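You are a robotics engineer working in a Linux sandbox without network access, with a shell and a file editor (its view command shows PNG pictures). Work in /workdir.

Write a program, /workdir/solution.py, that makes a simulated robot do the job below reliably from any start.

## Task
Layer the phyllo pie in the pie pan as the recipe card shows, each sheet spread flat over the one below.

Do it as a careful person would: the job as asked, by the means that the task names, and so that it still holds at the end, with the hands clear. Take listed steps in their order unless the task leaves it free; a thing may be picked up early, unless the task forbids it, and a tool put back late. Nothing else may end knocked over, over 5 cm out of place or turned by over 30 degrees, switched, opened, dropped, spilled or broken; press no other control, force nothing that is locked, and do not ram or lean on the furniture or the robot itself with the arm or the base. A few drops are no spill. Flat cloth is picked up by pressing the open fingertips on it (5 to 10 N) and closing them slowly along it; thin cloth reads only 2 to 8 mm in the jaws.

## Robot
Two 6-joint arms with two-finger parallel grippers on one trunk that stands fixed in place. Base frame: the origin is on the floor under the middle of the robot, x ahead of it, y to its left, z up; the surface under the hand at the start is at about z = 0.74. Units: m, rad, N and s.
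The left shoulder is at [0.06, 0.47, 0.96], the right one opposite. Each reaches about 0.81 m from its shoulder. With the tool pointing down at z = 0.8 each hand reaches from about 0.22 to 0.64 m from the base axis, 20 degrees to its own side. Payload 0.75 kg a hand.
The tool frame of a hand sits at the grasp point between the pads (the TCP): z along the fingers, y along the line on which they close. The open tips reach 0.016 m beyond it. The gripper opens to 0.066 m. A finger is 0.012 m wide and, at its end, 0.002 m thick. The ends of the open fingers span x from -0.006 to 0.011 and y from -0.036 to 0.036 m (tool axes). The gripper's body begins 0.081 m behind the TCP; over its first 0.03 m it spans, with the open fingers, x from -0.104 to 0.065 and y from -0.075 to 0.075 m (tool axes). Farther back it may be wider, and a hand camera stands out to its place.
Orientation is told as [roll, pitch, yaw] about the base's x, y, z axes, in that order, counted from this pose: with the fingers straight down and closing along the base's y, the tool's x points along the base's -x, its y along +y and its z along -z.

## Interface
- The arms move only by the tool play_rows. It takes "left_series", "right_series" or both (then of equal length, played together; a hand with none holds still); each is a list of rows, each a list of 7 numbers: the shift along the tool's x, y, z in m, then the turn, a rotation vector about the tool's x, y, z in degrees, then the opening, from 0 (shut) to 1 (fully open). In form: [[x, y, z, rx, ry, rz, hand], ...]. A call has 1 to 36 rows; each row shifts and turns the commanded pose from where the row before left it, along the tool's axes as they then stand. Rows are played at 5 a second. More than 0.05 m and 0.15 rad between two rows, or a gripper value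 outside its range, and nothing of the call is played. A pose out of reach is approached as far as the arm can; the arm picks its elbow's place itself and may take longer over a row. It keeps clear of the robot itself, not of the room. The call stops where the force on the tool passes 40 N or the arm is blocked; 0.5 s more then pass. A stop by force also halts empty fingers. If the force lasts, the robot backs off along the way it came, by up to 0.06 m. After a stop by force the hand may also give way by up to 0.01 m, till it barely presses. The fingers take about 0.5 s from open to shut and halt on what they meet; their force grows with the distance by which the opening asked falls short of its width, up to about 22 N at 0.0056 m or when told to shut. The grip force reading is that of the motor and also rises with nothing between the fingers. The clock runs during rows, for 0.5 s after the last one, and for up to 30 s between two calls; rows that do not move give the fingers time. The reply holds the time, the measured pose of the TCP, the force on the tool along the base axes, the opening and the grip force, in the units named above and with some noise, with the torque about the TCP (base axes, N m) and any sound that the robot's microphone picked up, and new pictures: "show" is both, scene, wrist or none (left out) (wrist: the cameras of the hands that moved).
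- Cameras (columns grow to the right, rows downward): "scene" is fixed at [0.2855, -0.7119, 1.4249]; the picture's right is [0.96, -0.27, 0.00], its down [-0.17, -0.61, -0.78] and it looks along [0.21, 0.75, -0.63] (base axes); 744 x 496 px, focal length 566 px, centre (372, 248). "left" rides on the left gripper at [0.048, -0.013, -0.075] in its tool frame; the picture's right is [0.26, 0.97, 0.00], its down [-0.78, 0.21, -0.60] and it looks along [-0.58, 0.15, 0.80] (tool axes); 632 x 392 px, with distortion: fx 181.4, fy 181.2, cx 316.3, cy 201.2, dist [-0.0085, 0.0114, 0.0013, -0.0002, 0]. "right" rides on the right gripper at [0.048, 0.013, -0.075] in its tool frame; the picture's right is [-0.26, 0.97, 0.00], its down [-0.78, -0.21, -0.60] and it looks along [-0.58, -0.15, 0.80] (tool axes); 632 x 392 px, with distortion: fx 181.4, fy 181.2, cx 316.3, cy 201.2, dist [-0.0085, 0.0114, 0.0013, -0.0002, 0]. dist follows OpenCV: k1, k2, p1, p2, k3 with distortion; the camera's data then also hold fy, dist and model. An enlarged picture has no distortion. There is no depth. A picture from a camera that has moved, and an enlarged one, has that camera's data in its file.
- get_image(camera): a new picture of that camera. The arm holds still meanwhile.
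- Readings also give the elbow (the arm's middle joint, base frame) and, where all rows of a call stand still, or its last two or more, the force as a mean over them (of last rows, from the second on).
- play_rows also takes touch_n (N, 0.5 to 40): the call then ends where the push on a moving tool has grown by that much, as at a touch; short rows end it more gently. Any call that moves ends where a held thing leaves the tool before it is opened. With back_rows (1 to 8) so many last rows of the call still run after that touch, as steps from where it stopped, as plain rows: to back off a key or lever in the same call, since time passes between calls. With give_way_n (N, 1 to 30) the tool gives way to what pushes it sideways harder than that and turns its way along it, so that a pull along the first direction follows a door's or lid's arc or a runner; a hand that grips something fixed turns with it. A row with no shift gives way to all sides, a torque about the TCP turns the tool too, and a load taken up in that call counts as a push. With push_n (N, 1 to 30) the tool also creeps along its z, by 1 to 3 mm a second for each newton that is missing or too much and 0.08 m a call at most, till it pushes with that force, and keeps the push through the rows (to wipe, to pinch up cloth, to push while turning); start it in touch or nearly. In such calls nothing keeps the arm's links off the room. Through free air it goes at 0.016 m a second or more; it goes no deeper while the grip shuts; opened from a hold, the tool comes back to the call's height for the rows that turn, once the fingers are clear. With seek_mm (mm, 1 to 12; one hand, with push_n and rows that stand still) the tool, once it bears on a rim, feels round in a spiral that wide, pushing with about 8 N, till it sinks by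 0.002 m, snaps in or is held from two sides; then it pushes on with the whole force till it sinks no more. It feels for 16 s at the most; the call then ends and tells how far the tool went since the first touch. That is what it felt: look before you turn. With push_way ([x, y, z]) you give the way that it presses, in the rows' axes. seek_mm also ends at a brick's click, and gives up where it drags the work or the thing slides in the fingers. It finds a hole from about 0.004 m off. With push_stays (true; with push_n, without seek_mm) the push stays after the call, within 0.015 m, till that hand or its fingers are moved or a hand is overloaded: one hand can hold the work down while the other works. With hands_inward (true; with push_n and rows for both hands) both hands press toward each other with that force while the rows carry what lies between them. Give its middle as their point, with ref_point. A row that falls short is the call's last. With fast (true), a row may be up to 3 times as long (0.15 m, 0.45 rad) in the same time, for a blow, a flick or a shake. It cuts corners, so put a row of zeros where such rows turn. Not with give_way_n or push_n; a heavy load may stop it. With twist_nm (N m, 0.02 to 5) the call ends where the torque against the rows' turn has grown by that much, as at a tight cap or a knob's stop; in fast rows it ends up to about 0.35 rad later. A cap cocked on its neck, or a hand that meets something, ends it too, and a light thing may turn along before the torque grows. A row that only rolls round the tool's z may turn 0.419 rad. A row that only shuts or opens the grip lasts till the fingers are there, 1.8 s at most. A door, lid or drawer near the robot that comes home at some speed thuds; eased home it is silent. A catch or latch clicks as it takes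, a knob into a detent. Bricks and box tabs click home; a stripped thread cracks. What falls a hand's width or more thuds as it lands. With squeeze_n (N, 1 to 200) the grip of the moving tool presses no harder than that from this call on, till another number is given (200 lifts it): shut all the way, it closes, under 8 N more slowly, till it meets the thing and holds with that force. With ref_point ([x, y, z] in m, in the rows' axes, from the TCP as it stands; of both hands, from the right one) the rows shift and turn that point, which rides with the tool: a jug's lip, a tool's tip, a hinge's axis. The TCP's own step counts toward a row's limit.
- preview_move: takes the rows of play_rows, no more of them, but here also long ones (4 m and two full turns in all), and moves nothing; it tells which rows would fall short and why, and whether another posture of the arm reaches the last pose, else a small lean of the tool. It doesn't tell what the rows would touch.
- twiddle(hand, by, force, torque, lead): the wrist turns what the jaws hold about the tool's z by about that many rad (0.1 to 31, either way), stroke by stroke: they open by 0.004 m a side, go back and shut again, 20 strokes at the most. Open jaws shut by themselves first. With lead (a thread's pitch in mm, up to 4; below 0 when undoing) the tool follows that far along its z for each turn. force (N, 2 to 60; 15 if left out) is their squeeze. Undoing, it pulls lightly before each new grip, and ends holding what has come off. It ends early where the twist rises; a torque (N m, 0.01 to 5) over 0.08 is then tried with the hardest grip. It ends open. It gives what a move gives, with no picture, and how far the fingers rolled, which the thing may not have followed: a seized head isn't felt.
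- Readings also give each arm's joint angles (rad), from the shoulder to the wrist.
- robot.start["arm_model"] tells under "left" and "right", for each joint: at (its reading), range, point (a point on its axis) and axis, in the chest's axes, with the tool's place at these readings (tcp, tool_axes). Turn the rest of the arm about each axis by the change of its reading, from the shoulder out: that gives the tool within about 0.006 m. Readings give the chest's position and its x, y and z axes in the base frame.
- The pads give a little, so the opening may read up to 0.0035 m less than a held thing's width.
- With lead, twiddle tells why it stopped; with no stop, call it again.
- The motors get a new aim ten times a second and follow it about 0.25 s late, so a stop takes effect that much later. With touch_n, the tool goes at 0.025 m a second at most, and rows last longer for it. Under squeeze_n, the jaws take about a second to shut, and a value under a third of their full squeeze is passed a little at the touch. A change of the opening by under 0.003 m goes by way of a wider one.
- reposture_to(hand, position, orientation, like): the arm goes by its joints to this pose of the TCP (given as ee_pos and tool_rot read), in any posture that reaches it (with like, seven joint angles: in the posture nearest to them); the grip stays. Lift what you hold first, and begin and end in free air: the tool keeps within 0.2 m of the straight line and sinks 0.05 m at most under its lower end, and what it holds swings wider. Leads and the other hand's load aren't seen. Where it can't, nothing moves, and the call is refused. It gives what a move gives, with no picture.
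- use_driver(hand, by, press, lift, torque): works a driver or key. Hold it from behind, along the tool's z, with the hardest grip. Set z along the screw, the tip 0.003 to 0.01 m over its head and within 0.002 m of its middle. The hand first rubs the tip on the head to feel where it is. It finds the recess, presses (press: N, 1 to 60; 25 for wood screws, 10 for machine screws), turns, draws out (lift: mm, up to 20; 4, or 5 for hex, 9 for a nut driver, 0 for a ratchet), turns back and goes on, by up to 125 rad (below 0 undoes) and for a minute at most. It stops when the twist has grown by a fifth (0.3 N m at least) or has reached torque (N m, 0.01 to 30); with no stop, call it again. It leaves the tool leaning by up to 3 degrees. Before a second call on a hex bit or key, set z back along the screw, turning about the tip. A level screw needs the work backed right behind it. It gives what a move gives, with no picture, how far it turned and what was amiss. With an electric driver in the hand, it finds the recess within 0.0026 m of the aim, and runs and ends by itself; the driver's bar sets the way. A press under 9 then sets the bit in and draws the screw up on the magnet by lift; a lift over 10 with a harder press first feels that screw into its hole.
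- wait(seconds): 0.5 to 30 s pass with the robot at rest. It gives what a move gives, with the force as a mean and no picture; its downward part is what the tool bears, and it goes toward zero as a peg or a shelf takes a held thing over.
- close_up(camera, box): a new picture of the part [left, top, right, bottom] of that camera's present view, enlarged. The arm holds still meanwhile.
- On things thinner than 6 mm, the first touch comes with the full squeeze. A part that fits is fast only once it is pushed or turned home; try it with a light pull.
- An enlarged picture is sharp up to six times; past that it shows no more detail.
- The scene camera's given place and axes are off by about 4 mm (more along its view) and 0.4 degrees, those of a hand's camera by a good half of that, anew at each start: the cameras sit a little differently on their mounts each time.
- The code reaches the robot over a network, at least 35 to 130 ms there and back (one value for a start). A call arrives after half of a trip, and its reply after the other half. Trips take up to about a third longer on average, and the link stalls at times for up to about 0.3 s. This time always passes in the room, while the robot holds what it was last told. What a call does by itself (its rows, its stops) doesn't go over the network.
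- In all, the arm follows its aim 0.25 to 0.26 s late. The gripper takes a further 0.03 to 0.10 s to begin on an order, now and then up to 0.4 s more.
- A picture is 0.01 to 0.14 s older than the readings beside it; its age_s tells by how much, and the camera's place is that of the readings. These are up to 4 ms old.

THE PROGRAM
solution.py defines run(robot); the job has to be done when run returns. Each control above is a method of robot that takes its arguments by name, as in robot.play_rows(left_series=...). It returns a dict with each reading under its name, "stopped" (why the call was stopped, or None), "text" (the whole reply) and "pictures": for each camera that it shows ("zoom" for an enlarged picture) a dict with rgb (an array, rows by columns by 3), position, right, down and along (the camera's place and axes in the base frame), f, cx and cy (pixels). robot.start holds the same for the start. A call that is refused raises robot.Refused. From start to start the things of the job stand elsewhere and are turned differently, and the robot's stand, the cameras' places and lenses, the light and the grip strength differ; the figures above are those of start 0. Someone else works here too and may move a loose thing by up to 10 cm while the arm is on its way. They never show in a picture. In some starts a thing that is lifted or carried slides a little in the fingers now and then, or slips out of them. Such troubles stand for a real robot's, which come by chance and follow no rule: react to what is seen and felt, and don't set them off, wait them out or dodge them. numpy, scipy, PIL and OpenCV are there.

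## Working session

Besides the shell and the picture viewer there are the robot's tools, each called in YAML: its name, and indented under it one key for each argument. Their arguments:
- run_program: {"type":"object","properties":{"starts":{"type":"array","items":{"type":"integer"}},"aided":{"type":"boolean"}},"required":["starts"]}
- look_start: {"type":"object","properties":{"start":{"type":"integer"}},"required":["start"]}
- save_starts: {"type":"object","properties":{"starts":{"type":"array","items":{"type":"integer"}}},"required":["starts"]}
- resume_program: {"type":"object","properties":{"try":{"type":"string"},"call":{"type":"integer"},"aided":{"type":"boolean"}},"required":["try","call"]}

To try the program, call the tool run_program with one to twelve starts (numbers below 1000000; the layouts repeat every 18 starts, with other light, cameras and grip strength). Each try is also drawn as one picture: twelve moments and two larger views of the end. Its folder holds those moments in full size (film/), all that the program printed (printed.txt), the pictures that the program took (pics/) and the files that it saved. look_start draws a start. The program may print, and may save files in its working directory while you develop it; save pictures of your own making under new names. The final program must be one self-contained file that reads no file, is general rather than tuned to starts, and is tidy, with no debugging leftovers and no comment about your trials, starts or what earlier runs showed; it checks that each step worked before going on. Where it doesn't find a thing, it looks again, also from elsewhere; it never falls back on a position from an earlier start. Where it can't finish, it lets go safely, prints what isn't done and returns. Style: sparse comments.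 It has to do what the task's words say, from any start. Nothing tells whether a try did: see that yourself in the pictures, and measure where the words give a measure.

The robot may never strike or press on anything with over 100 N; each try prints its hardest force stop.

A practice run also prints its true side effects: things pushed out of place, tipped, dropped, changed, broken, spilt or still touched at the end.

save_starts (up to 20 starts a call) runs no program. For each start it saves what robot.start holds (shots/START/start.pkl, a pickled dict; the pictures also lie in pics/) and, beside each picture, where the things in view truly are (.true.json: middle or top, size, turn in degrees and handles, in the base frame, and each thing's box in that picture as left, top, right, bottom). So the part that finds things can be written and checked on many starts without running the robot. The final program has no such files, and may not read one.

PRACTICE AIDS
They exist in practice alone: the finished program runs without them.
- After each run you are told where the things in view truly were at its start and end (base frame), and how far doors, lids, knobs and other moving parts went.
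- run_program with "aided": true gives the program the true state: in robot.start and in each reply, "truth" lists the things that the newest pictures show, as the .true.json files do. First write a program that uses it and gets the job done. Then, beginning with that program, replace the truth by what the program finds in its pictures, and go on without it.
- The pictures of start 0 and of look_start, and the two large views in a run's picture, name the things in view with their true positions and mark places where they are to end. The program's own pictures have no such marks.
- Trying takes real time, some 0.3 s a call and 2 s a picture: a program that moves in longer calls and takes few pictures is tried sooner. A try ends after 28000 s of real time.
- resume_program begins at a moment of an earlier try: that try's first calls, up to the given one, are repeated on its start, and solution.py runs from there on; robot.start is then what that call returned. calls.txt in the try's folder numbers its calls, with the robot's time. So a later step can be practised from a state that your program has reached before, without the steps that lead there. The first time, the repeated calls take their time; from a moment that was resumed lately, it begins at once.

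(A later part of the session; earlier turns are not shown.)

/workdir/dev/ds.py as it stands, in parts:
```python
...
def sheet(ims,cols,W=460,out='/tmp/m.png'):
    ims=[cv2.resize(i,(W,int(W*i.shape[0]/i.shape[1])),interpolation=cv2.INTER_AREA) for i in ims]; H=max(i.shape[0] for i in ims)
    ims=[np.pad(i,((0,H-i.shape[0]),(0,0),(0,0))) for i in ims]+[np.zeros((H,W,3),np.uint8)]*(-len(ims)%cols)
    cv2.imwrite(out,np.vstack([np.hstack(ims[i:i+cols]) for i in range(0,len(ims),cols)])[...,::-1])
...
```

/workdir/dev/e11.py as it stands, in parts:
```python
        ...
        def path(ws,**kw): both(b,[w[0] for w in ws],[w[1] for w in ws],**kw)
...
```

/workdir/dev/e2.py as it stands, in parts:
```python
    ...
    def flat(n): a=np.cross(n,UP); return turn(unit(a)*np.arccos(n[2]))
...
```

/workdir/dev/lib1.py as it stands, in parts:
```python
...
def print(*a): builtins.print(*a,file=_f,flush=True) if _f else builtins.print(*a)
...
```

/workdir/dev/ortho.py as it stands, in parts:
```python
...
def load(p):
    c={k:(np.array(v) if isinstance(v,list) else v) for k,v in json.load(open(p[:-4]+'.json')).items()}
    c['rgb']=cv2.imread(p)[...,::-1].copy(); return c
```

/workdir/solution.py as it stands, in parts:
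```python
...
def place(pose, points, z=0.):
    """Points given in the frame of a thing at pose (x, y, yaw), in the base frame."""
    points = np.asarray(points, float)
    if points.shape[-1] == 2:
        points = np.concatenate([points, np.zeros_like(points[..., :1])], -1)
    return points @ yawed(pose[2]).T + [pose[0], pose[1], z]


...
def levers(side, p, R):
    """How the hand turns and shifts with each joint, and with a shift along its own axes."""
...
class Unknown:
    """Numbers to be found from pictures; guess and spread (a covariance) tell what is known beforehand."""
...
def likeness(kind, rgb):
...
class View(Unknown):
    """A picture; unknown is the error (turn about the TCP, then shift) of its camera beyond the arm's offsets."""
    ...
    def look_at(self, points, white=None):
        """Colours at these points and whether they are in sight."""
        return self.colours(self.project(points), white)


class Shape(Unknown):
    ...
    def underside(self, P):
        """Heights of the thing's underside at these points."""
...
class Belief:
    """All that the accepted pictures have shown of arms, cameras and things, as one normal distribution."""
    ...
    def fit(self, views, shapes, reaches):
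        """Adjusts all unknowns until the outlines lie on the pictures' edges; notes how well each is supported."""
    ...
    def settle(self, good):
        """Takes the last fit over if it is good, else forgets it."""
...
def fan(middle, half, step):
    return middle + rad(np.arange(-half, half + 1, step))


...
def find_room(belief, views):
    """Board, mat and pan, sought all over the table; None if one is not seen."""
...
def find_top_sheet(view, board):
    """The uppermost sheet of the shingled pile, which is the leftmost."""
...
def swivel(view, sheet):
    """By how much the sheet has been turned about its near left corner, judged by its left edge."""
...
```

View /workdir/dev/layers075.png

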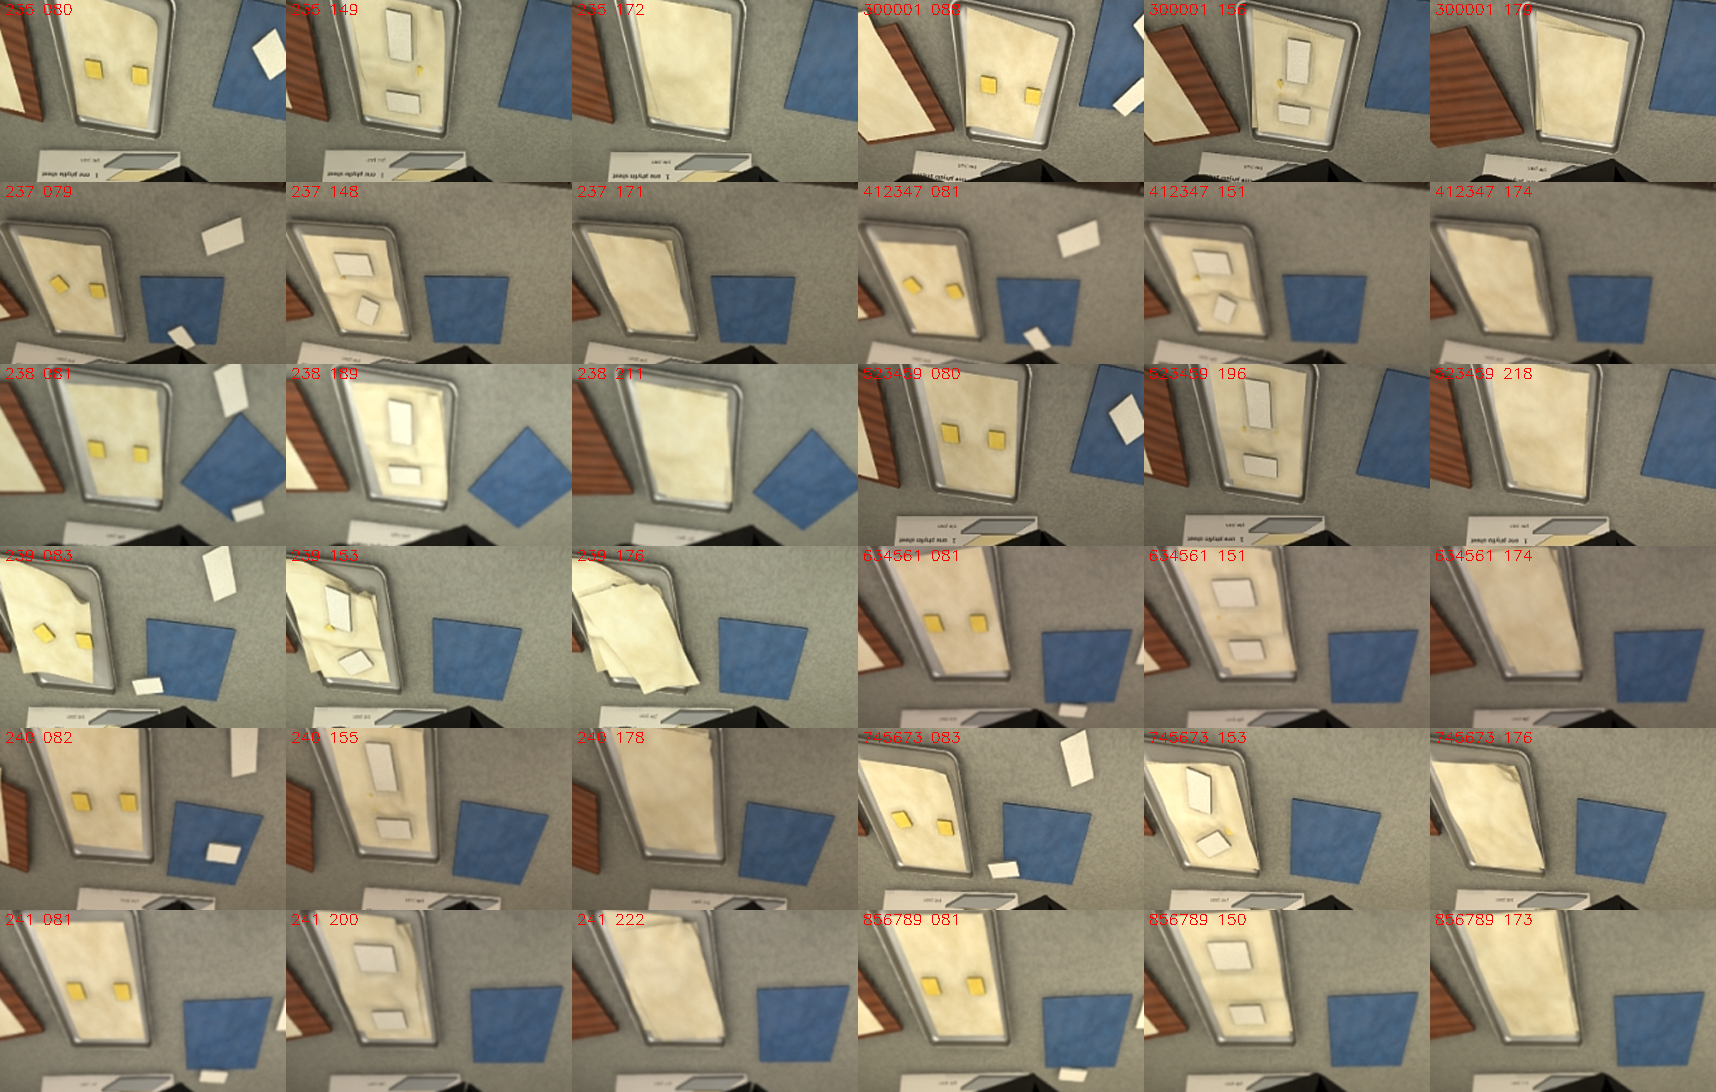

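```bash
cd /workdir; cat dev/aid.py | head -60; echo ------; cat dev/dbg.py | head -80; echo ------; cat dev/hook.py | head -80; echo -----; cat dev/why.py | head -60; ls -lt dev | head -20
```

```text
def things(T,name): return [t for t in T if name in t['name']]
def tpose(t,period=np.pi,off=0.): return np.array([*t['centre'][:2],wrap(rad(t['yaw'])+off,period)])
def tpan(T): return tpose(things(T,'pan')[0],off=np.pi/2*(things(T,'pan')[0]['size'][0]<0.26))
def tboard(T): t=things(T,'dough board')[0]; return tpose(t,off=np.pi/2*(t['size'][0]>0.25))
def tsheet(t):
    k=np.array(t['own_corners']); d=k[3]-k[0]+k[2]-k[1]; y=np.arctan2(d[1],d[0])
    return np.r_[(k[0]-place((0,0,y),CORNER))[:2],y]
def pinfo(p,y=0.):
    a=lambda R:'%d,%d'%(round(np.degrees(np.arctan2(R[1,2],R[0,2])-y)),round(-np.degrees(np.arcsin(R[2,2]))))
    return '%s%+d c%3.0f s%s g%s e%s'%(p.side[0],p.flip,min(999,p.cost),a(p.axes[0]),a(p.axes[1]),a(p.axes[-1]))
def angles(P,stages):
    out=[]; held=None
    for R,(tip,e,slope) in zip(P.axes[1:],stages):
        n=-P.flip*R[:,1]; l=np.cross(UP,e); d=unit(np.cross(l,n)); tw=np.degrees(np.arctan2(R[:,2]@np.cross(n,d),R[:,2]@d)); held=tw if held is None else held
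        out.append((np.degrees(np.arctan2(e[1],e[0])),np.degrees(np.arctan2(n@e,n[2])),np.degrees(np.arcsin(n@l)),tw-held))
    return held,np.round(out).astype(int).T
def wings(t):
    A,B,C,D=np.array(t['own_corners']); e=unit((C-A)*[1,1,0]); l=np.cross(UP,e)
    return '%d/%d'%(-(B-C)@l*1e3,(B[2]-0.744)*1e3),'%d/%d'%((D-C)@l*1e3,(D[2]-0.744)*1e3)
------


import builtins, pickle
np.set_printoptions(precision=4, suppress=True, linewidth=170)
_log=open('log.txt','w')
_calls=open('rows.txt','w')
def log(*a): builtins.print(*a,file=_log,flush=True)
class Tap:
    def __init__(s,r):
        s.r=r; s.recent=[]; s.start=r.start; s.Refused=r.Refused; s.tag='start'; s.n=0; s.T=[]; s.f=open('data.pkl','wb'); s.keep(r.start); s.last=r.start
    def keep(s,rep):
        if rep.get('pictures'):
            s.T=rep.get('truth',[]); s.recent=s.recent[-3:]+[s.T]
            for k,c in rep['pictures'].items():
                pickle.dump(dict(tag=s.tag,cam=k,n=s.n,pic={**c,'rgb':cv2.imencode('.png',c['rgb'])[1]},truth=s.T,read={a:b for a,b in s.last.items() if a not in('pictures','truth','text')} if s.n else {a:b for a,b in rep.items() if a not in('pictures','truth','text')}),s.f); s.f.flush()
    def __getattr__(s,k):
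        def f(**kw):
            s.n+=1; rep=getattr(s.r,k)(**kw)
            if 'left_ee_pos' in rep: s.last=rep
            s.keep(rep)
            ex=[l for l in rep.get('text','').split('\n') if l and not l.startswith(('left_','right_','chest','clock','left joints','right joints','pictures','truth','stops so far'))]
            if k in('play_rows','reposture_to') and (rep.get('stopped') or ex and 'as was asked' not in ex[0]): log('   MSG',s.n,s.tag,(str(rep.get('stopped') or '')+' '+' | '.join(ex))[:170])
            if k=='play_rows':
                h='left' if 'left_series' in kw else 'right'
                builtins.print(s.n,s.tag,h[0],len(kw[h+'_series']),'t%.1f'%rep['clock'],'p',(np.array(rep[h+'_ee_pos'])*1e3).round().astype(int),'F',np.round(rep[h+'_ft_force']).astype(int),'w %.1f gf %.1f'%(rep[h+'_width']*1e3,rep[h+'_grasp_force']),'ask %.2f'%kw[h+'_series'][-1][6],' | '.join(ex)[:200] if ex and 'as was asked' not in ex[0] or len(ex)>1 else '',file=_calls,flush=True)
            return rep
        return f
def showk(t,pan):
    K=local(pan,np.array(t['own_corners']))-0.744*UP; d=K[3]-K[0]+K[2]-K[1]
    e=min(norm(K[i]-K[j])*1e3-n for i,j,n in ((0,1,178),(2,3,178),(0,3,242),(1,2,242),(0,2,300),(1,3,300)))
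    return 'open %.2f short %d mid %d,%d yaw %d z %s'%(t['lies_open'],e,*(K.mean(0)[:2]*1e3).round(),round(np.degrees(np.arctan2(d[1],d[0]))),(K[:,2]*1e3).round().astype(int))
------


import traceback
def near(T,x):
    c=[t for t in things(T,{'mat':'filling board','board':'dough board'}.get(x.kind,x.kind)) if 'centre' in t]
    return min(c,key=lambda t:norm(np.array(t['centre'][:2])-x.pose[:2])) if c else None
def terr(x,T):
    t=near(T,x)
    if t is None: return '?'
    b=tsheet(t) if x.kind=='sheet' else tpose(t,off=np.pi/2); a=x.pose
    return '%d,%d,%.0f'%(round((a[0]-b[0])*1e3),round((a[1]-b[1])*1e3),np.degrees(wrap(a[2]-b[2],np.pi/2)))
def hook(cls,name):
    def deco(f):
        old=getattr(cls,name); setattr(cls,name,lambda s,*a,**k:f(s,lambda:old(s,*a,**k),*a,**k))
    return deco
STATE=dict(n=0,step='',known={},pre=None)
def tag(s,t): STATE['n']+=1; s.robot.tag='%02d%s'%(STATE['n'],t)
def alltruth(s):
    T={}
    for x in s.robot.recent[-2:]:
        for t in x: T[t['name'],tuple(np.round(t.get('centre',0),2).ravel())]=t
    return list(T.values())
@hook(Cook,'survey')
def _(s,go,*a,**k):
    tag(s,'survey'); fail=None
    try: r=go()
    except Trouble as e: fail=e
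    T=alltruth(s)
    if s.outlooks['left']!=OUTLOOKS[0]: log('  OUTLOOK',OUTLOOKS.index(s.outlooks['left']))
    if s.room is not STATE.get('room') and s.room: STATE['room']=s.room; log('room pan',terr(s.pan,T),'board',terr(s.board,T),'mat',terr(s.mat,T))
    for k in('pan','dough board','filling board'):
        for t in things(T,k)[:1]:
            if k in STATE['known'] and norm(STATE['known'][k]-t['centre'])>0.004: log('  MOVED',k,(t['centre']-STATE['known'][k]).round(3))
            STATE['known'][k]=np.array(t['centre'])
    if STATE['pre'] and things(T,'pan'):
        kind,pre=STATE['pre']; STATE['pre']=None
        new=[t for t in things(T,kind) if 'centre' in t]
        if new and kind=='sheet':
            t=max(new,key=lambda t:min([norm(np.array(t['own_corners'])-k) for k in pre]+[9])); log(STATE['msg'],'=>',showk(t,tpan(T)),'f%.2f'%filled(s.views,s.pan,s.level))
        elif new:
            t=min(new,key=lambda t:norm(t['centre']-pre)); log(STATE['msg'],'=> PUT',((local(tpan(T),np.array(t['centre']))-0.744*UP)*1e3).round().astype(int),'t%d y%d'%(t['tilt'],round(wrap(t['yaw']+90-np.degrees(tpan(T)[2]),180))))
    STATE['T']=T
    if fail: raise fail
    return r
@hook(Cook,'close_look')
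def _(s,go,view,th,*a):
    r=go(); T=s.robot.recent[-1]
    (log if not r or th[0].support<0.5 else lambda *a:builtins.print(*a,file=_calls))('   look',th[0].kind[0],'OK' if r else 'BAD','sup %.2f'%th[0].support,'err',terr(th[0],T),'pan',terr(s.pan,STATE['T']),'rest',np.degrees(view.value[:3]).round(1),(view.value[3:]*1e3).round().astype(int)); tag(s,'close'); return r
@hook(Cook,'scoop')
def _(s,go,sheet):
    tag(s,'close'); T=STATE['T']; t=near(T,sheet); r=go()
    STATE['msg']='sheet '+(pinfo(r,sheet.pose[2])+' sw%d'%round(STATE['sw']) if r else 'MISSED')
    if not r: log(STATE['msg'])
    if r and t: STATE['pre']=('sheet',[np.array(x['own_corners']) for x in things(T,'sheet') if x is not t])
    return r
@hook(Cook,'pick')
def _(s,go,item,others,offset,*a):
    tag(s,'close'); t=near(STATE['T'],item); r=go()
    STATE['msg']='%s t%s '%(item.kind,t and t['tilt'])+('c%.0f pitch %.0f w %.1f'%(r.cost,np.degrees(np.arcsin(-r.take[1][2,2])),s.arms['left'].width*1e3) if r else 'MISSED w %.1f'%(s.arms['left'].width*1e3))
    if not r: log(STATE['msg'])
    STATE['pre']=r and (item.kind,s.slot(offset)); STATE['yaw']=r and np.arctan2(r.put[1][1,1],r.put[1][0,1])+np.pi/2 or 0
    return r
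@hook(Arm,'move')
def _(s,go,path,**k):
    r=go()
    if k.get('learn') and k.get('step')==0.008: STATE['miss']=((s.reading()[0]-s.goal[0])*1e3).round().astype(int); builtins.print('   entry miss',STATE['miss'],file=_calls)
    return r
_swivel=swivel
def swivel(v,sh): a=_swivel(v,sh); STATE['sw']=np.degrees(a); return a
_drags=open('drag.pkl','wb')
@hook(Cook,'drag')
def _(s,go,plan):
    arm=s.arms[plan.side]; other='left' if plan.side=='right' else 'right'; tag(s,'drag'); rec=[]; pre=STATE['pre']
    def snap():
        T=things(s.robot.get_image(camera=other).get('truth',[]),'sheet'); p,R=arm.pose()
        K=max([np.array(t['own_corners']) for t in T],key=lambda K:min([norm(K-k) for k in pre[1]]+[9])) if T and pre else None
        rec.append(dict(tip=p+TIP*R[:,2],R=R,w=arm.width,K=K))
    def mv(*a,**k):
        r=Arm.move(arm,*a,**k)
        if SNAP: snap()
-----

_bg=best_grip
def best_grip(item,others,pan,board,goal,keep=None):
    g=_bg(item,others,pan,board,goal,keep)
    if keep is not None: log('    grip',item.kind,'c%.0f'%g.cost,item.pose.round(3).tolist(),'pitch %.0f az %.0f'%(np.degrees(np.arcsin(-g.take[1][2,2])),np.degrees(bearing(g.take[1][:,1]))-90))
    return g
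_near=filling_near
@hook(Cook,'spot')
def _(s,go,view,fillings,reaches):
    r=go(); log('    spot',fillings[0].kind,'OK' if r else 'NONE',r and 'sup %.2f'%r[0].support); return r
total 8552
-rw-r--r--  1 agent agent 2606967 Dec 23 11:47 layers075.png
-rw-r--r--  1 agent agent 2598359 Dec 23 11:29 layers074.png
-rw-r--r--  1 agent agent    1082 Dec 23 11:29 layers074.py
-rw-r--r--  1 agent agent 2876869 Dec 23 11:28 abort074.png
-rw-r--r--  1 agent agent     975 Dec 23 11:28 abort.py
-rw-r--r--  1 agent agent     237 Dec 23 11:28 pattern.py
drwxr-xr-x 10 agent agent    4096 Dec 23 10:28 old
-rw-r--r--  1 agent agent    2813 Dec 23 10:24 r3.py
-rw-r--r--  1 agent agent     499 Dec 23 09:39 why.py
-rw-r--r--  1 agent agent     671 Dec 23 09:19 q17.py
-rw-r--r--  1 agent agent      10 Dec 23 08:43 snap.py
-rw-r--r--  1 agent agent    1004 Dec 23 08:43 q16.py
-rw-r--r--  1 agent agent    1725 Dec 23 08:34 p22.py
-rw-r--r--  1 agent agent     775 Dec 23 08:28 p21.py
-rw-r--r--  1 agent agent    1111 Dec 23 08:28 p20.py
-rw-r--r--  1 agent agent     158 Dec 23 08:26 v.py
-rw-r--r--  1 agent agent     787 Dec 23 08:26 q15.py
-rw-r--r--  1 agent agent     956 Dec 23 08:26 q14.py
-rw-r--r--  1 agent agent     780 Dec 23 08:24 e2.py
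```

```bash
cd /workdir; python3 - <<'E'
import cv2,numpy as np
d='runs/075_start239/pics/'
rows=[]
for names in (('013_right','020_left','032_left'),('090_right','097_left','108_left'),('160_right','166_left','176_left')):
    ims=[]
    for k,n in enumerate(names):
        im=cv2.imread(d+n+'.png')
        im=cv2.resize(im,(560,348)) if k==0 else cv2.resize(im[0:200,20:342],(560,348),interpolation=cv2.INTER_CUBIC)
        cv2.putText(im,n,(4,14),0,0.5,(0,0,255),1); ims.append(im)
    rows.append(np.hstack(ims))
cv2.imwrite('dev/look239.png',np.vstack(rows))
E
```

```text
(no output)
```

View /workdir/dev/look239.png

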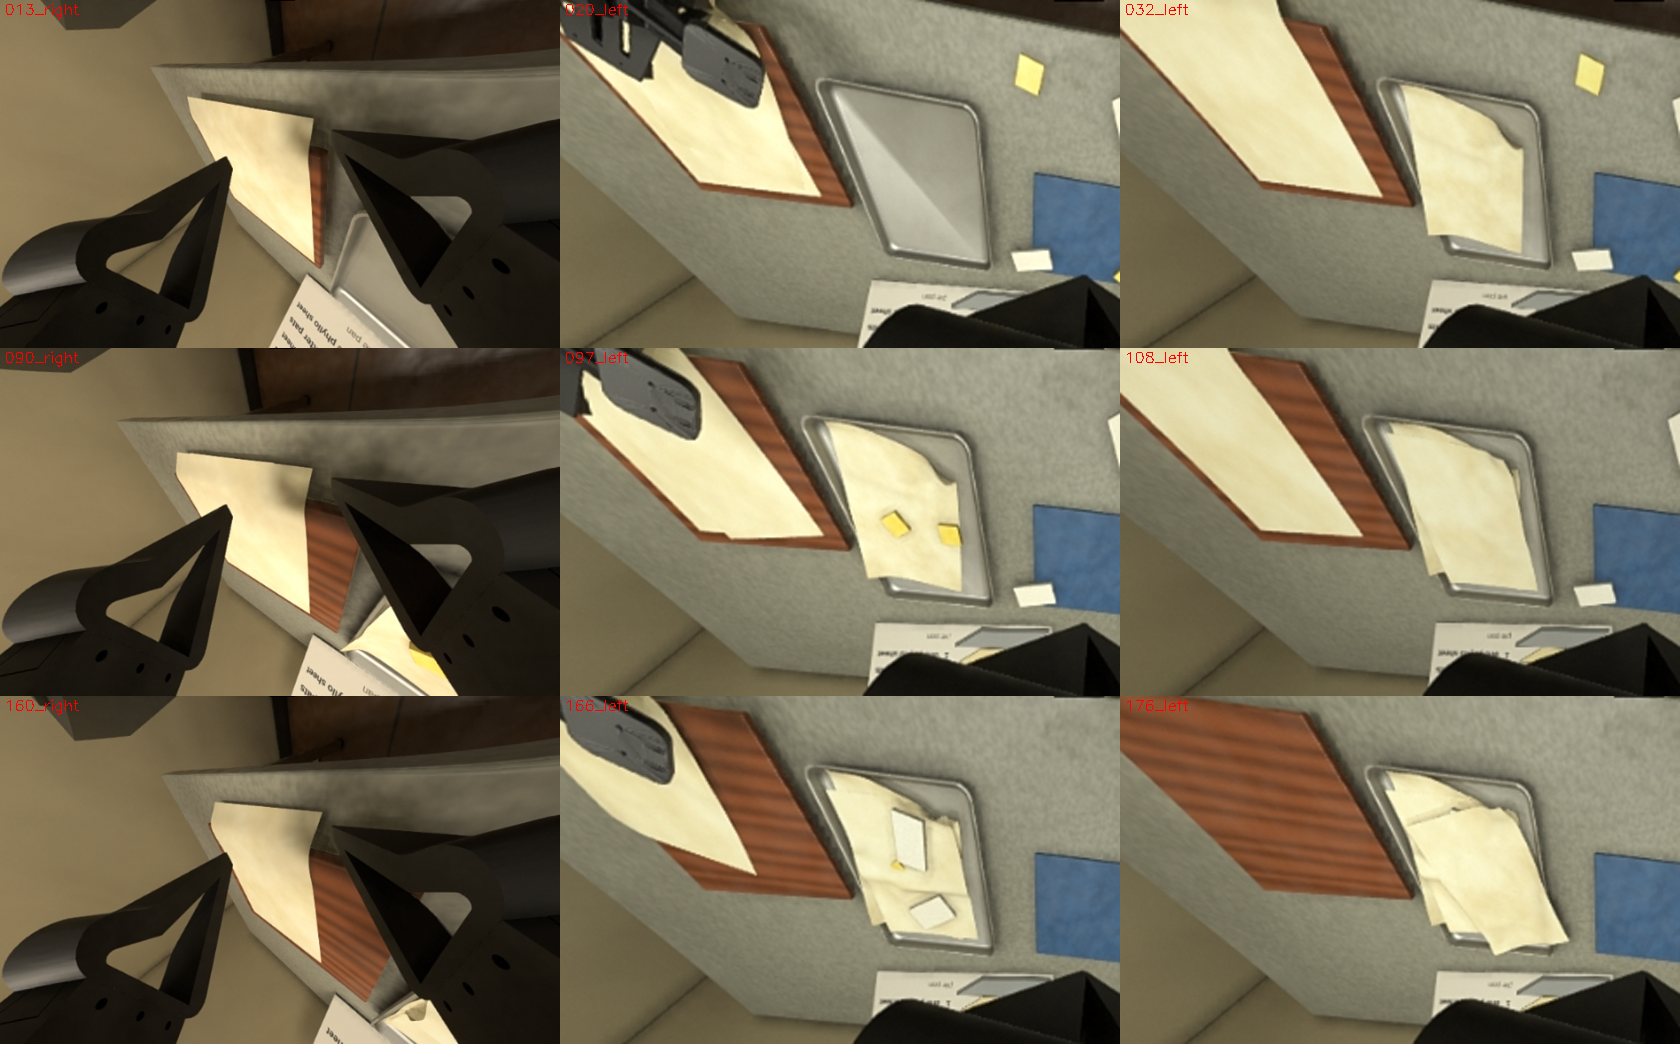

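```bash
cd /workdir; cat > dev/sw239.py <<'E'
import json,cv2,numpy as np,sys,glob,os,re
sys.path.insert(0,'/workdir')
import solution as S
from types import SimpleNamespace as NS
CAM={'left':(np.array([.048,-.013,-.075]),np.array([[.26,.97,0],[-.78,.21,-.6],[-.58,.15,.8]])),'right':(np.array([.048,.013,-.075]),np.array([[-.26,.97,0],[-.78,-.21,-.6],[-.58,-.15,.8]]))}
class Arm(S.Arm):
    def __init__(s,side): s.side=side; s.white=None; s.rest=np.zeros(6); s.seen_from=np.zeros(3); s.offsets=None
    def set(s,j,w):
        c,A=CAM[s.side]; U,_,V=np.linalg.svd(A); A=U@V
        R=np.array([j['right'],j['down'],j['along']]).T@A; s.p,s.R,s.w=np.array(j['position'])-R@c,R,w
        if s.offsets is None:
            sh=S.levers(s.side,s.p,s.R)[3:]/0.004
            s.offsets=S.Unknown(np.zeros(9),np.diag(S.OFFSET_DOUBT**2))
    def reading(s): return s.p,s.R
    width=property(lambda s:s.w)
def view(path,arms,w=0.):
    j=json.load(open(path[:-4]+'.json')); j['rgb']=cv2.imread(path)[...,::-1]
    a=arms['left' if 'left' in os.path.basename(path) else 'right']; a.set(j,w); return S.View(j,a)
def run(d):
    calls=[l.split()[3] for l in open(d+'/calls.txt')]
    pics=sorted(p for p in glob.glob(d+'/pics/*.png') if not os.path.basename(p).startswith('000'))
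    pat=''.join({'reposture_to':'J','play_rows':'p','get_image':'i'}[c] for c in calls)
    out=[]
    for m in re.finditer(r'Jpipip{3,5}ip',pat):
        n=pat[:m.start()].count('i'); arms={k:Arm(k) for k in S.SIDE}; B=S.Belief()
        vs=[view(p,arms) for p in pics[n-2:n]]
        room=S.find_room(B,vs)
        if not room: out.append(None); continue
        sh=S.find_top_sheet(vs[1],room[0]); B.fit(vs,[sh],(6,4,3)); B.settle(True)
        v=view(pics[n+2],arms); v.value=next(x for x in vs if x.arm is v.arm).value
        out.append((v,sh,room,pics[n],pics[n+2]))
    return out
def profile(view,sheet,half=30):
    angle, aside, along = np.meshgrid(S.fan(0, half, 0.5), np.arange(-0.006, 0.007, 0.001), np.arange(0.1, 0.235, 0.003))
    sights=[]
    for side in (-0.003,0.003):
        P=S.place(sheet.pose,S.CORNER+np.stack([along,along*np.tan(angle)+aside+side],-1))
        sights.append(view.look_at(P+sheet.underside(P)[...,None]*S.UP))
    (inner,seen),(outer,_)=sights
    edge=(seen*(inner-outer)[...,1].clip(0)/inner[...,1].clip(1)*S.likeness('sheet',inner)).mean(-1)
    return np.degrees(angle[...,0].flat[edge.argmax()]),edge.max()
if __name__=='__main__':
    for d in sys.argv[1:]:
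        s=''
        for r in run(d):
            s+='  | none' if r is None else '  | %s sw %5.1f wide %5.1f q %.2f'%(os.path.basename(r[3])[4],np.degrees(S.swivel(*r[:2])),*profile(*r[:2]))
        print(d[5:].ljust(16),s,flush=True)
E
nproc; ls -d runs/075_* runs/074_* | xargs -P 6 -n 2 python3 dev/sw239.py | sort
```

```text
2
074_start224       | r sw   1.0 wide   1.0 q 0.55  | r sw   2.5 wide   2.5 q 0.38  | r sw   1.0 wide   1.0 q 0.51
074_start225       | l sw  -2.0 wide  -2.0 q 0.34  | l sw   1.0 wide   1.0 q 0.50  | l sw  -1.0 wide  -1.0 q 0.50
074_start226       | l sw  -2.5 wide  -2.5 q 0.41  | l sw   0.0 wide   0.0 q 0.39  | l sw   0.0 wide   0.0 q 0.49
074_start227       | r sw   1.0 wide   1.0 q 0.52  | r sw   1.5 wide   1.5 q 0.44  | r sw   0.5 wide   0.5 q 0.38
074_start228       | l sw   1.0 wide   1.0 q 0.32  | l sw  -2.0 wide  -2.0 q 0.38  | l sw   2.0 wide   2.0 q 0.42
074_start229       | l sw -10.0 wide -10.0 q 0.59  | l sw -10.5 wide -10.5 q 0.56  | l sw -13.5 wide -13.5 q 0.56
074_start230       | l sw  -2.0 wide  -2.0 q 0.43  | l sw   0.0 wide   0.0 q 0.54  | l sw   0.5 wide   0.5 q 0.54
074_start231       | l sw  -0.5 wide  -0.5 q 0.51  | r sw  -3.0 wide  -3.0 q 0.46  | r sw  -0.5 wide  -0.5 q 0.56
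074_start232       | l sw   0.0 wide   2.5 q 0.09  | l sw  -1.0 wide  -1.0 q 0.53  | l sw  -2.0 wide  -2.0 q 0.53
074_start233       | r sw   2.0 wide   2.0 q 0.52  | r sw   1.5 wide   1.5 q 0.48  | r sw   2.0 wide   2.0 q 0.46
074_start234       | r sw   1.5 wide   1.5 q 0.54  | r sw   3.0 wide   3.0 q 0.46  | r sw   3.0 wide   3.0 q 0.51
074_start236       | r sw   0.5 wide   0.5 q 0.31  | r sw   0.0 wide   0.0 q 0.50  | r sw   1.5 wide   1.5 q 0.47
075_start235       | l sw  -5.5 wide  -5.5 q 0.57  | l sw   0.0 wide   0.0 q 0.57  | l sw  -0.5 wide  -0.5 q 0.59
075_start237       | r sw  -0.5 wide  -0.5 q 0.46  | r sw  -1.0 wide  -1.0 q 0.47  | r sw   0.0 wide   0.0 q 0.39
075_start238       | l sw  -6.0 wide  -6.0 q 0.38  | l sw  -6.5 wide  -6.5 q 0.39  | l sw   1.5 wide   1.5 q 0.50
075_start239       | r sw -13.0 wide -13.0 q 0.29  | r sw   5.5 wide   5.5 q 0.41  | r sw -16.0 wide -17.5 q 0.49
075_start240       | r sw   0.5 wide   0.5 q 0.55  | l sw   0.5 wide   0.5 q 0.49  | l sw  -2.5 wide  -2.5 q 0.56
075_start241       | r sw  -0.5 wide  -0.5 q 0.38  | r sw  -1.5 wide  -1.5 q 0.26  | r sw  -1.5 wide  -1.5 q 0.32
075_start300001    | l sw  -2.5 wide  -2.5 q 0.55  | l sw  -1.0 wide  -1.0 q 0.53  | l sw  -2.0 wide  -2.0 q 0.54
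075_start412347    | r sw   0.0 wide   0.0 q 0.34  | r sw  -0.5 wide  -0.5 q 0.34  | r sw  -1.0 wide  -1.0 q 0.37
075_start523459    | l sw  -2.5 wide  -2.5 q 0.51  | l sw   1.5 wide   1.5 q 0.50  | l sw  -0.5 wide  -0.5 q 0.57
075_start634561    | r sw   0.0 wide   0.0 q 0.41  | r sw  -0.5 wide  -0.5 q 0.42  | r sw   3.5 wide   3.5 q 0.41
075_start745673    | l sw  -1.0 wide  -1.0 q 0.44  | r sw -10.0 wide -10.0 q 0.53  | r sw   0.0 wide  26.5 q 0.38
075_start856789    | r sw  -1.0 wide  -1.0 q 0.47  | r sw   2.0 wide   2.0 q 0.41  | r sw   0.5 wide   0.5 q 0.42
```

```bash
cd /workdir; for f in runs/06[1-9]_*/log.txt runs/07*/log.txt; do s=${f#runs/}; s=${s%/log.txt}; n=${s#*start}; grep -h '^sheet' $f | sed "s/^/$s L$((n%18)) /"; done | awk '{for(i=1;i<=NF;i++) if($i ~ /^sw/){v=substr($i,3)+0; if(v>3||v<-3||$2=="L5") print}}' | cut -c1-170; python3 - <<'E'
import cv2,numpy as np,glob,os,re
ims=[]
for d in ('runs/075_start745673','runs/074_start229','runs/075_start239'):
    calls=[l.split()[3] for l in open(d+'/calls.txt')]
    pics=sorted(p for p in glob.glob(d+'/pics/*.png') if not os.path.basename(p).startswith('000'))
    pat=''.join({'reposture_to':'J','play_rows':'p','get_image':'i'}[c] for c in calls)
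    row=[]
    for m in re.finditer(r'Jpipip{3,5}ip',pat):
        n=pat[:m.start()].count('i'); p=pics[n+2]; im=cv2.imread(p)
        im=im[0:200,0:322] if 'left' in p else im[0:200,170:492]
        im=cv2.resize(im,(560,348),interpolation=cv2.INTER_CUBIC); cv2.putText(im,d[-6:]+' '+os.path.basename(p),(4,14),0,0.5,(0,0,255),1); row.append(im)
    ims.append(np.hstack(row))
cv2.imwrite('dev/sw.png',np.vstack(ims))
E
```

```text
070_start49 L13 sheet l+1 c 15 s-66,50 g-76,51 e-76,40 sw-11 w1.6-1.2 => open 1.00 short -1 mid 13,-8 yaw 0 z [14  0  0  0] f1.02
070_start51 L15 sheet l+1 c 83 s-82,58 g-88,45 e-88,40 sw-12 w1.3-1.3 => open 1.00 short -2 mid 9,0 yaw 2 z [11  0  0  0] f1.03
071_start41 L5 sheet l+1 c 22 s-88,34 g-76,41 e-76,40 sw0 w1.5-1.5 => open 1.00 short -1 mid 3,-13 yaw -2 z [1 0 0 0] f1.05
071_start41 L5 sheet r+1 c 59 s-82,58 g-34,73 e-34,51 sw-6 w1.8-1.8 => open 1.00 short -2 mid 10,6 yaw 4 z [16  1  0  0] f1.15
071_start41 L5 sheet r+1 c168 s-78,58 g-23,73 e-34,51 sw2 w1.4-1.4 => open 1.00 short -10 mid -8,-20 yaw -10 z [38 10 25  1] f1.22
071_start46 L10 sheet l+1 c 14 s-34,54 g-46,45 e-28,45 sw-4 w1.5-1.6 => open 1.00 short -4 mid 3,2 yaw 2 z [20  0  0  0] f1.07
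071_start51 L15 sheet l+1 c 82 s-82,58 g-88,46 e-88,40 sw-10 w1.3-1.3 => open 1.00 short -3 mid 11,-3 yaw 1 z [16  0  0  0] f1.03
071_start87 L15 sheet l+1 c 47 s-86,54 g-88,45 e-94,40 sw-6 w1.2-1.2 => open 1.00 short -3 mid 6,3 yaw 3 z [17  0  0  0] f1.08
```

View /workdir/dev/sw.png

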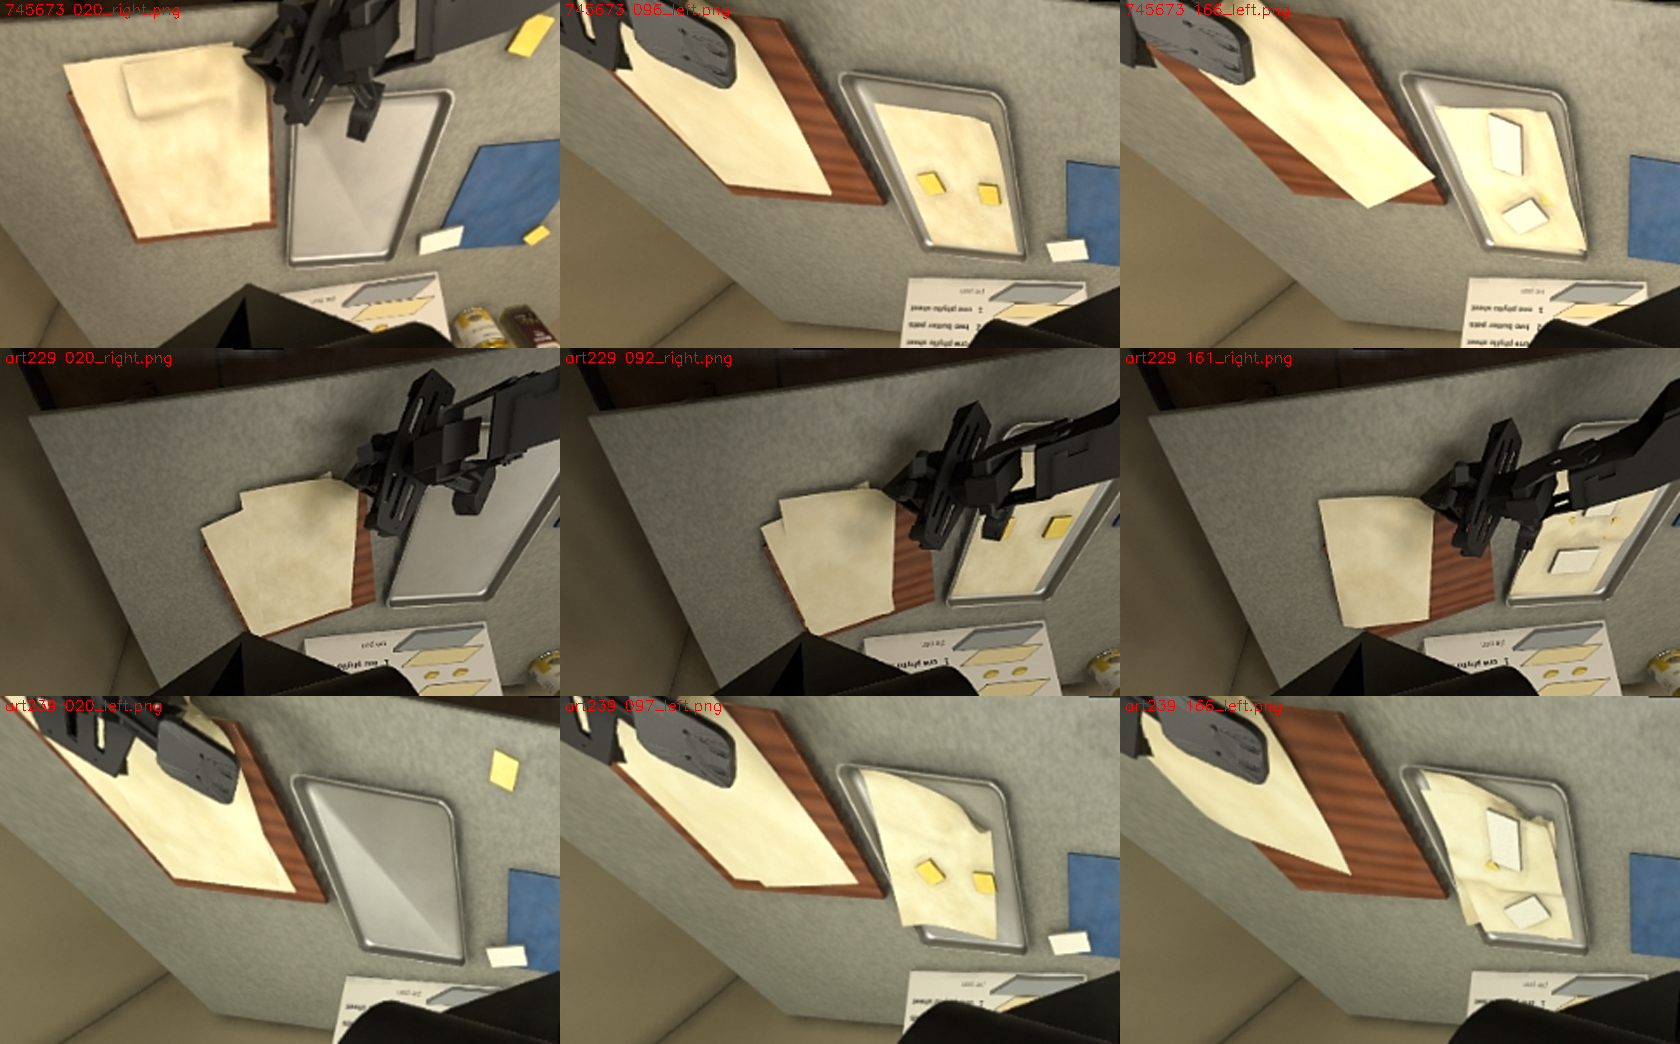

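```bash
cd /workdir; cat dev/q17.py dev/p22.py dev/lay.py dev/var.sh dev/lg.sh dev/v.py dev/snap.py | head -120; sed -n 80,120p dev/hook.py
```

```text
exec(open('/workdir/dev/off.py').read()); import pickle
dg=np.degrees
for f in sys.argv[1:]:
    X=pickle.load(open(f,'rb')); print(f)
    for t in(('left',1),('left',-1),('right',1)):
        Y=[x for x in X if (x['side'],x['flip'])==t and x['r'] in('042','043','045','057','070','071') and abs(x['K'][-1].mean(0)[:2]).max()<35]
        M=np.array([[*x['K'][-1].mean(0)[:2],dg(bearing(x['K'][-1,3]-x['K'][-1,0]+x['K'][-1,2]-x['K'][-1,1])),*x['K'][-1,0],*x['tip'][4],*(local(x['pan'],x['plan'][3][-1])*1e3)[:2],*(local(x['pan'],np.r_[x['epan'][:2],0])*1e3)[:2]] for x in Y])
        print(t,len(Y),'x y yaw | A | tip | planned | pan error\n  ',M.mean(0),'\n  ',M.std(0))
# replans after the grip, from the grips of the old planner: python dev/p22.py c_plan_file out.pkl
exec(open('/workdir/dev/off.py').read()); import pickle,os
dg=np.degrees; out={}; O=pickle.load(open('/tmp/p0.pkl','rb')); G=pickle.load(open('/tmp/grips.pkl','rb')) if os.path.exists('/tmp/grips.pkl') else {}
cases=[]
for n in range(18):
    T=layout(n); pan,board=tpan(T),tboard(T); S=sorted([tsheet(t) for t in things(T,'sheet') if 'own_corners' in t],key=lambda p:-p[1])
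    for k,s in enumerate(S):
        lev=PAN_FLOOR+0.005*k; t=O[n,k]['t']; sd,fl={'l':'left','r':'right'}[t[0]],int(t[1:])
        if (n,k) not in G: G[n,k]=plan_sheet(sd,fl,s,board,pan,lev).axes
        cases.append((n,k,sd,fl,s,board,pan,lev))
pickle.dump(G,open('/tmp/grips.pkl','wb'))
exec(open(sys.argv[1]).read())
for n,k,sd,fl,s,board,pan,lev in cases:
        p=plan_sheet(sd,fl,s,board,pan,lev,G[n,k][0][:,2],(G[n,k][1],s[2])); st=drag_path(s,CORNER+(0.018,-0.016),pan,lev)
        N=np.array([-p.flip*R[:,1] for R in p.axes[1:]]); yaw=np.array([x[1] for x in st]); ns=np.arccos(N[:,2]); nb=wrap(bearing(N)-yaw)
        out[n,k]=dict(t='%s%+d'%(p.side[0],p.flip),c=p.cost,L=dg(np.arcsin(np.sin(ns)*np.cos(nb))),N=dg(np.arcsin(-np.sin(ns)*np.sin(nb))),ns=dg(ns),nb=dg(nb),pitch=dg([np.arcsin(-R[2,2]) for R in p.axes]),
            strain=max(float(strain(p.side,at_tip(t,R),R)) for t,R in zip(p.tips,p.axes[1:])),info=pinfo(p,s[2]),H=dg(wrap(np.array([heading(R,fl) for R in p.axes[1:]])-yaw)),
            over=max(float(overlap(at_tip(t,R),R,0,pan,board,RIM+0.004,lev+0.004)) for t,R in zip(p.tips[1:],p.axes[2:])),q=dg([joints(sd,at_tip(t,R),R)[0] for t,R in zip(p.tips,p.axes[1:])]),plan=tuple(p))
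pickle.dump(out,open(sys.argv[2],'wb'))
exec(open('/workdir/dev/off.py').read())
import glob
def trace(run):
    D=data(run); pan=None; known=[]; out=[]; lastn=0
    for d in D:
        T=d['truth']
        if things(T,'pan'): pan=tpan(T)
        if pan is None: continue
        for t in things(T,'sheet'):
            if 'own_corners' not in t: continue
            K=local(pan,np.array(t['own_corners']))-0.744*UP; z=t['centre'][2]-0.744
            if abs(K.mean(0)[1])>0.06 or z>0.024: continue
            if 'drag' in d['tag'] or not known or 'survey' in d['tag']:
                dd=K[3]-K[0]+K[2]-K[1]; pose=np.r_[K.mean(0)[:2]*1e3,np.degrees(np.arctan2(dd[1],dd[0]))]
                lvl=0 if z<0.0035 else 1 if z<0.0105 else 2
                if 'drag' in d['tag'] and lvl>=len(known): continue
                if lvl>=len(known): known.append(pose); out.append('%s L%d %s'%(d['tag'],lvl,pose.round().astype(int)))
                elif norm((pose-known[lvl])*[1,1,2])>7: known[lvl]=pose; out.append('%s(%d) moved L%d %s'%(d['tag'],d['n'],lvl,pose.round().astype(int)))
    return out
for run in [r.split('/')[-1] for a in sys.argv[1:] for r in sorted(glob.glob('/workdir/runs/'+a+'*'))]:
    print(run[-7:],' | '.join(trace(run)))
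#!/bin/bash
cd /workdir; printf 'START=%s\nVAR="""%s"""\n' "$1" "$2" > dev/v.py; dev/mk.sh dev/case.py dev/lab.py dev/v.py dev/e2.py
#!/bin/bash
for d in $(ls -d /workdir/runs/$1_start* | sort -t t -k4 -V); do echo "== $(basename $d)"; grep -v "${2:-^zzz}" $d/log.txt | cut -c1-${3:-150}; done
START=8
VAR="""for i in range(9,13): axes[i]=twisted(axes[i],0,15)
log([float(strain(arm.side,at_tip(t,R),R).round(1)) for t,R in zip(tips[1:],axes[1:])])"""
SNAP=True
        if SNAP: snap()
        else: rec.append(dict(w=arm.width))
        return r
    if SNAP: snap()
    arm.move=mv
    try: r=go()
    finally: del arm.move
    W=[x['w']*1e3 for x in rec if x['w']<0.01]; STATE['msg']+=' w%.1f-%.1f'%(W[0],W[-1])
    pickle.dump(dict(plan=tuple(plan),rec=rec,pan=s.pan.pose,board=s.board.pose,level=s.level,T=STATE['T']),_drags); _drags.flush()
    return r
SNAP=False
_run=run
def run(robot):
    robot=Tap(robot); builtins_print=print
    globals()['print']=lambda *a:(log(*a),builtins.print(*a))
    try: _run(robot)
    except Exception: log(traceback.format_exc()[-700:])
    T=STATE['T']; pan=tpan(T); S=sorted([t for t in things(T,'sheet') if 'own_corners' in t],key=lambda t:t['centre'][2])
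    log('end t',round(robot.last['clock']),' | '.join(' '.join(showk(t,pan).split()[i] for i in(1,5,7)) for t in S))
```

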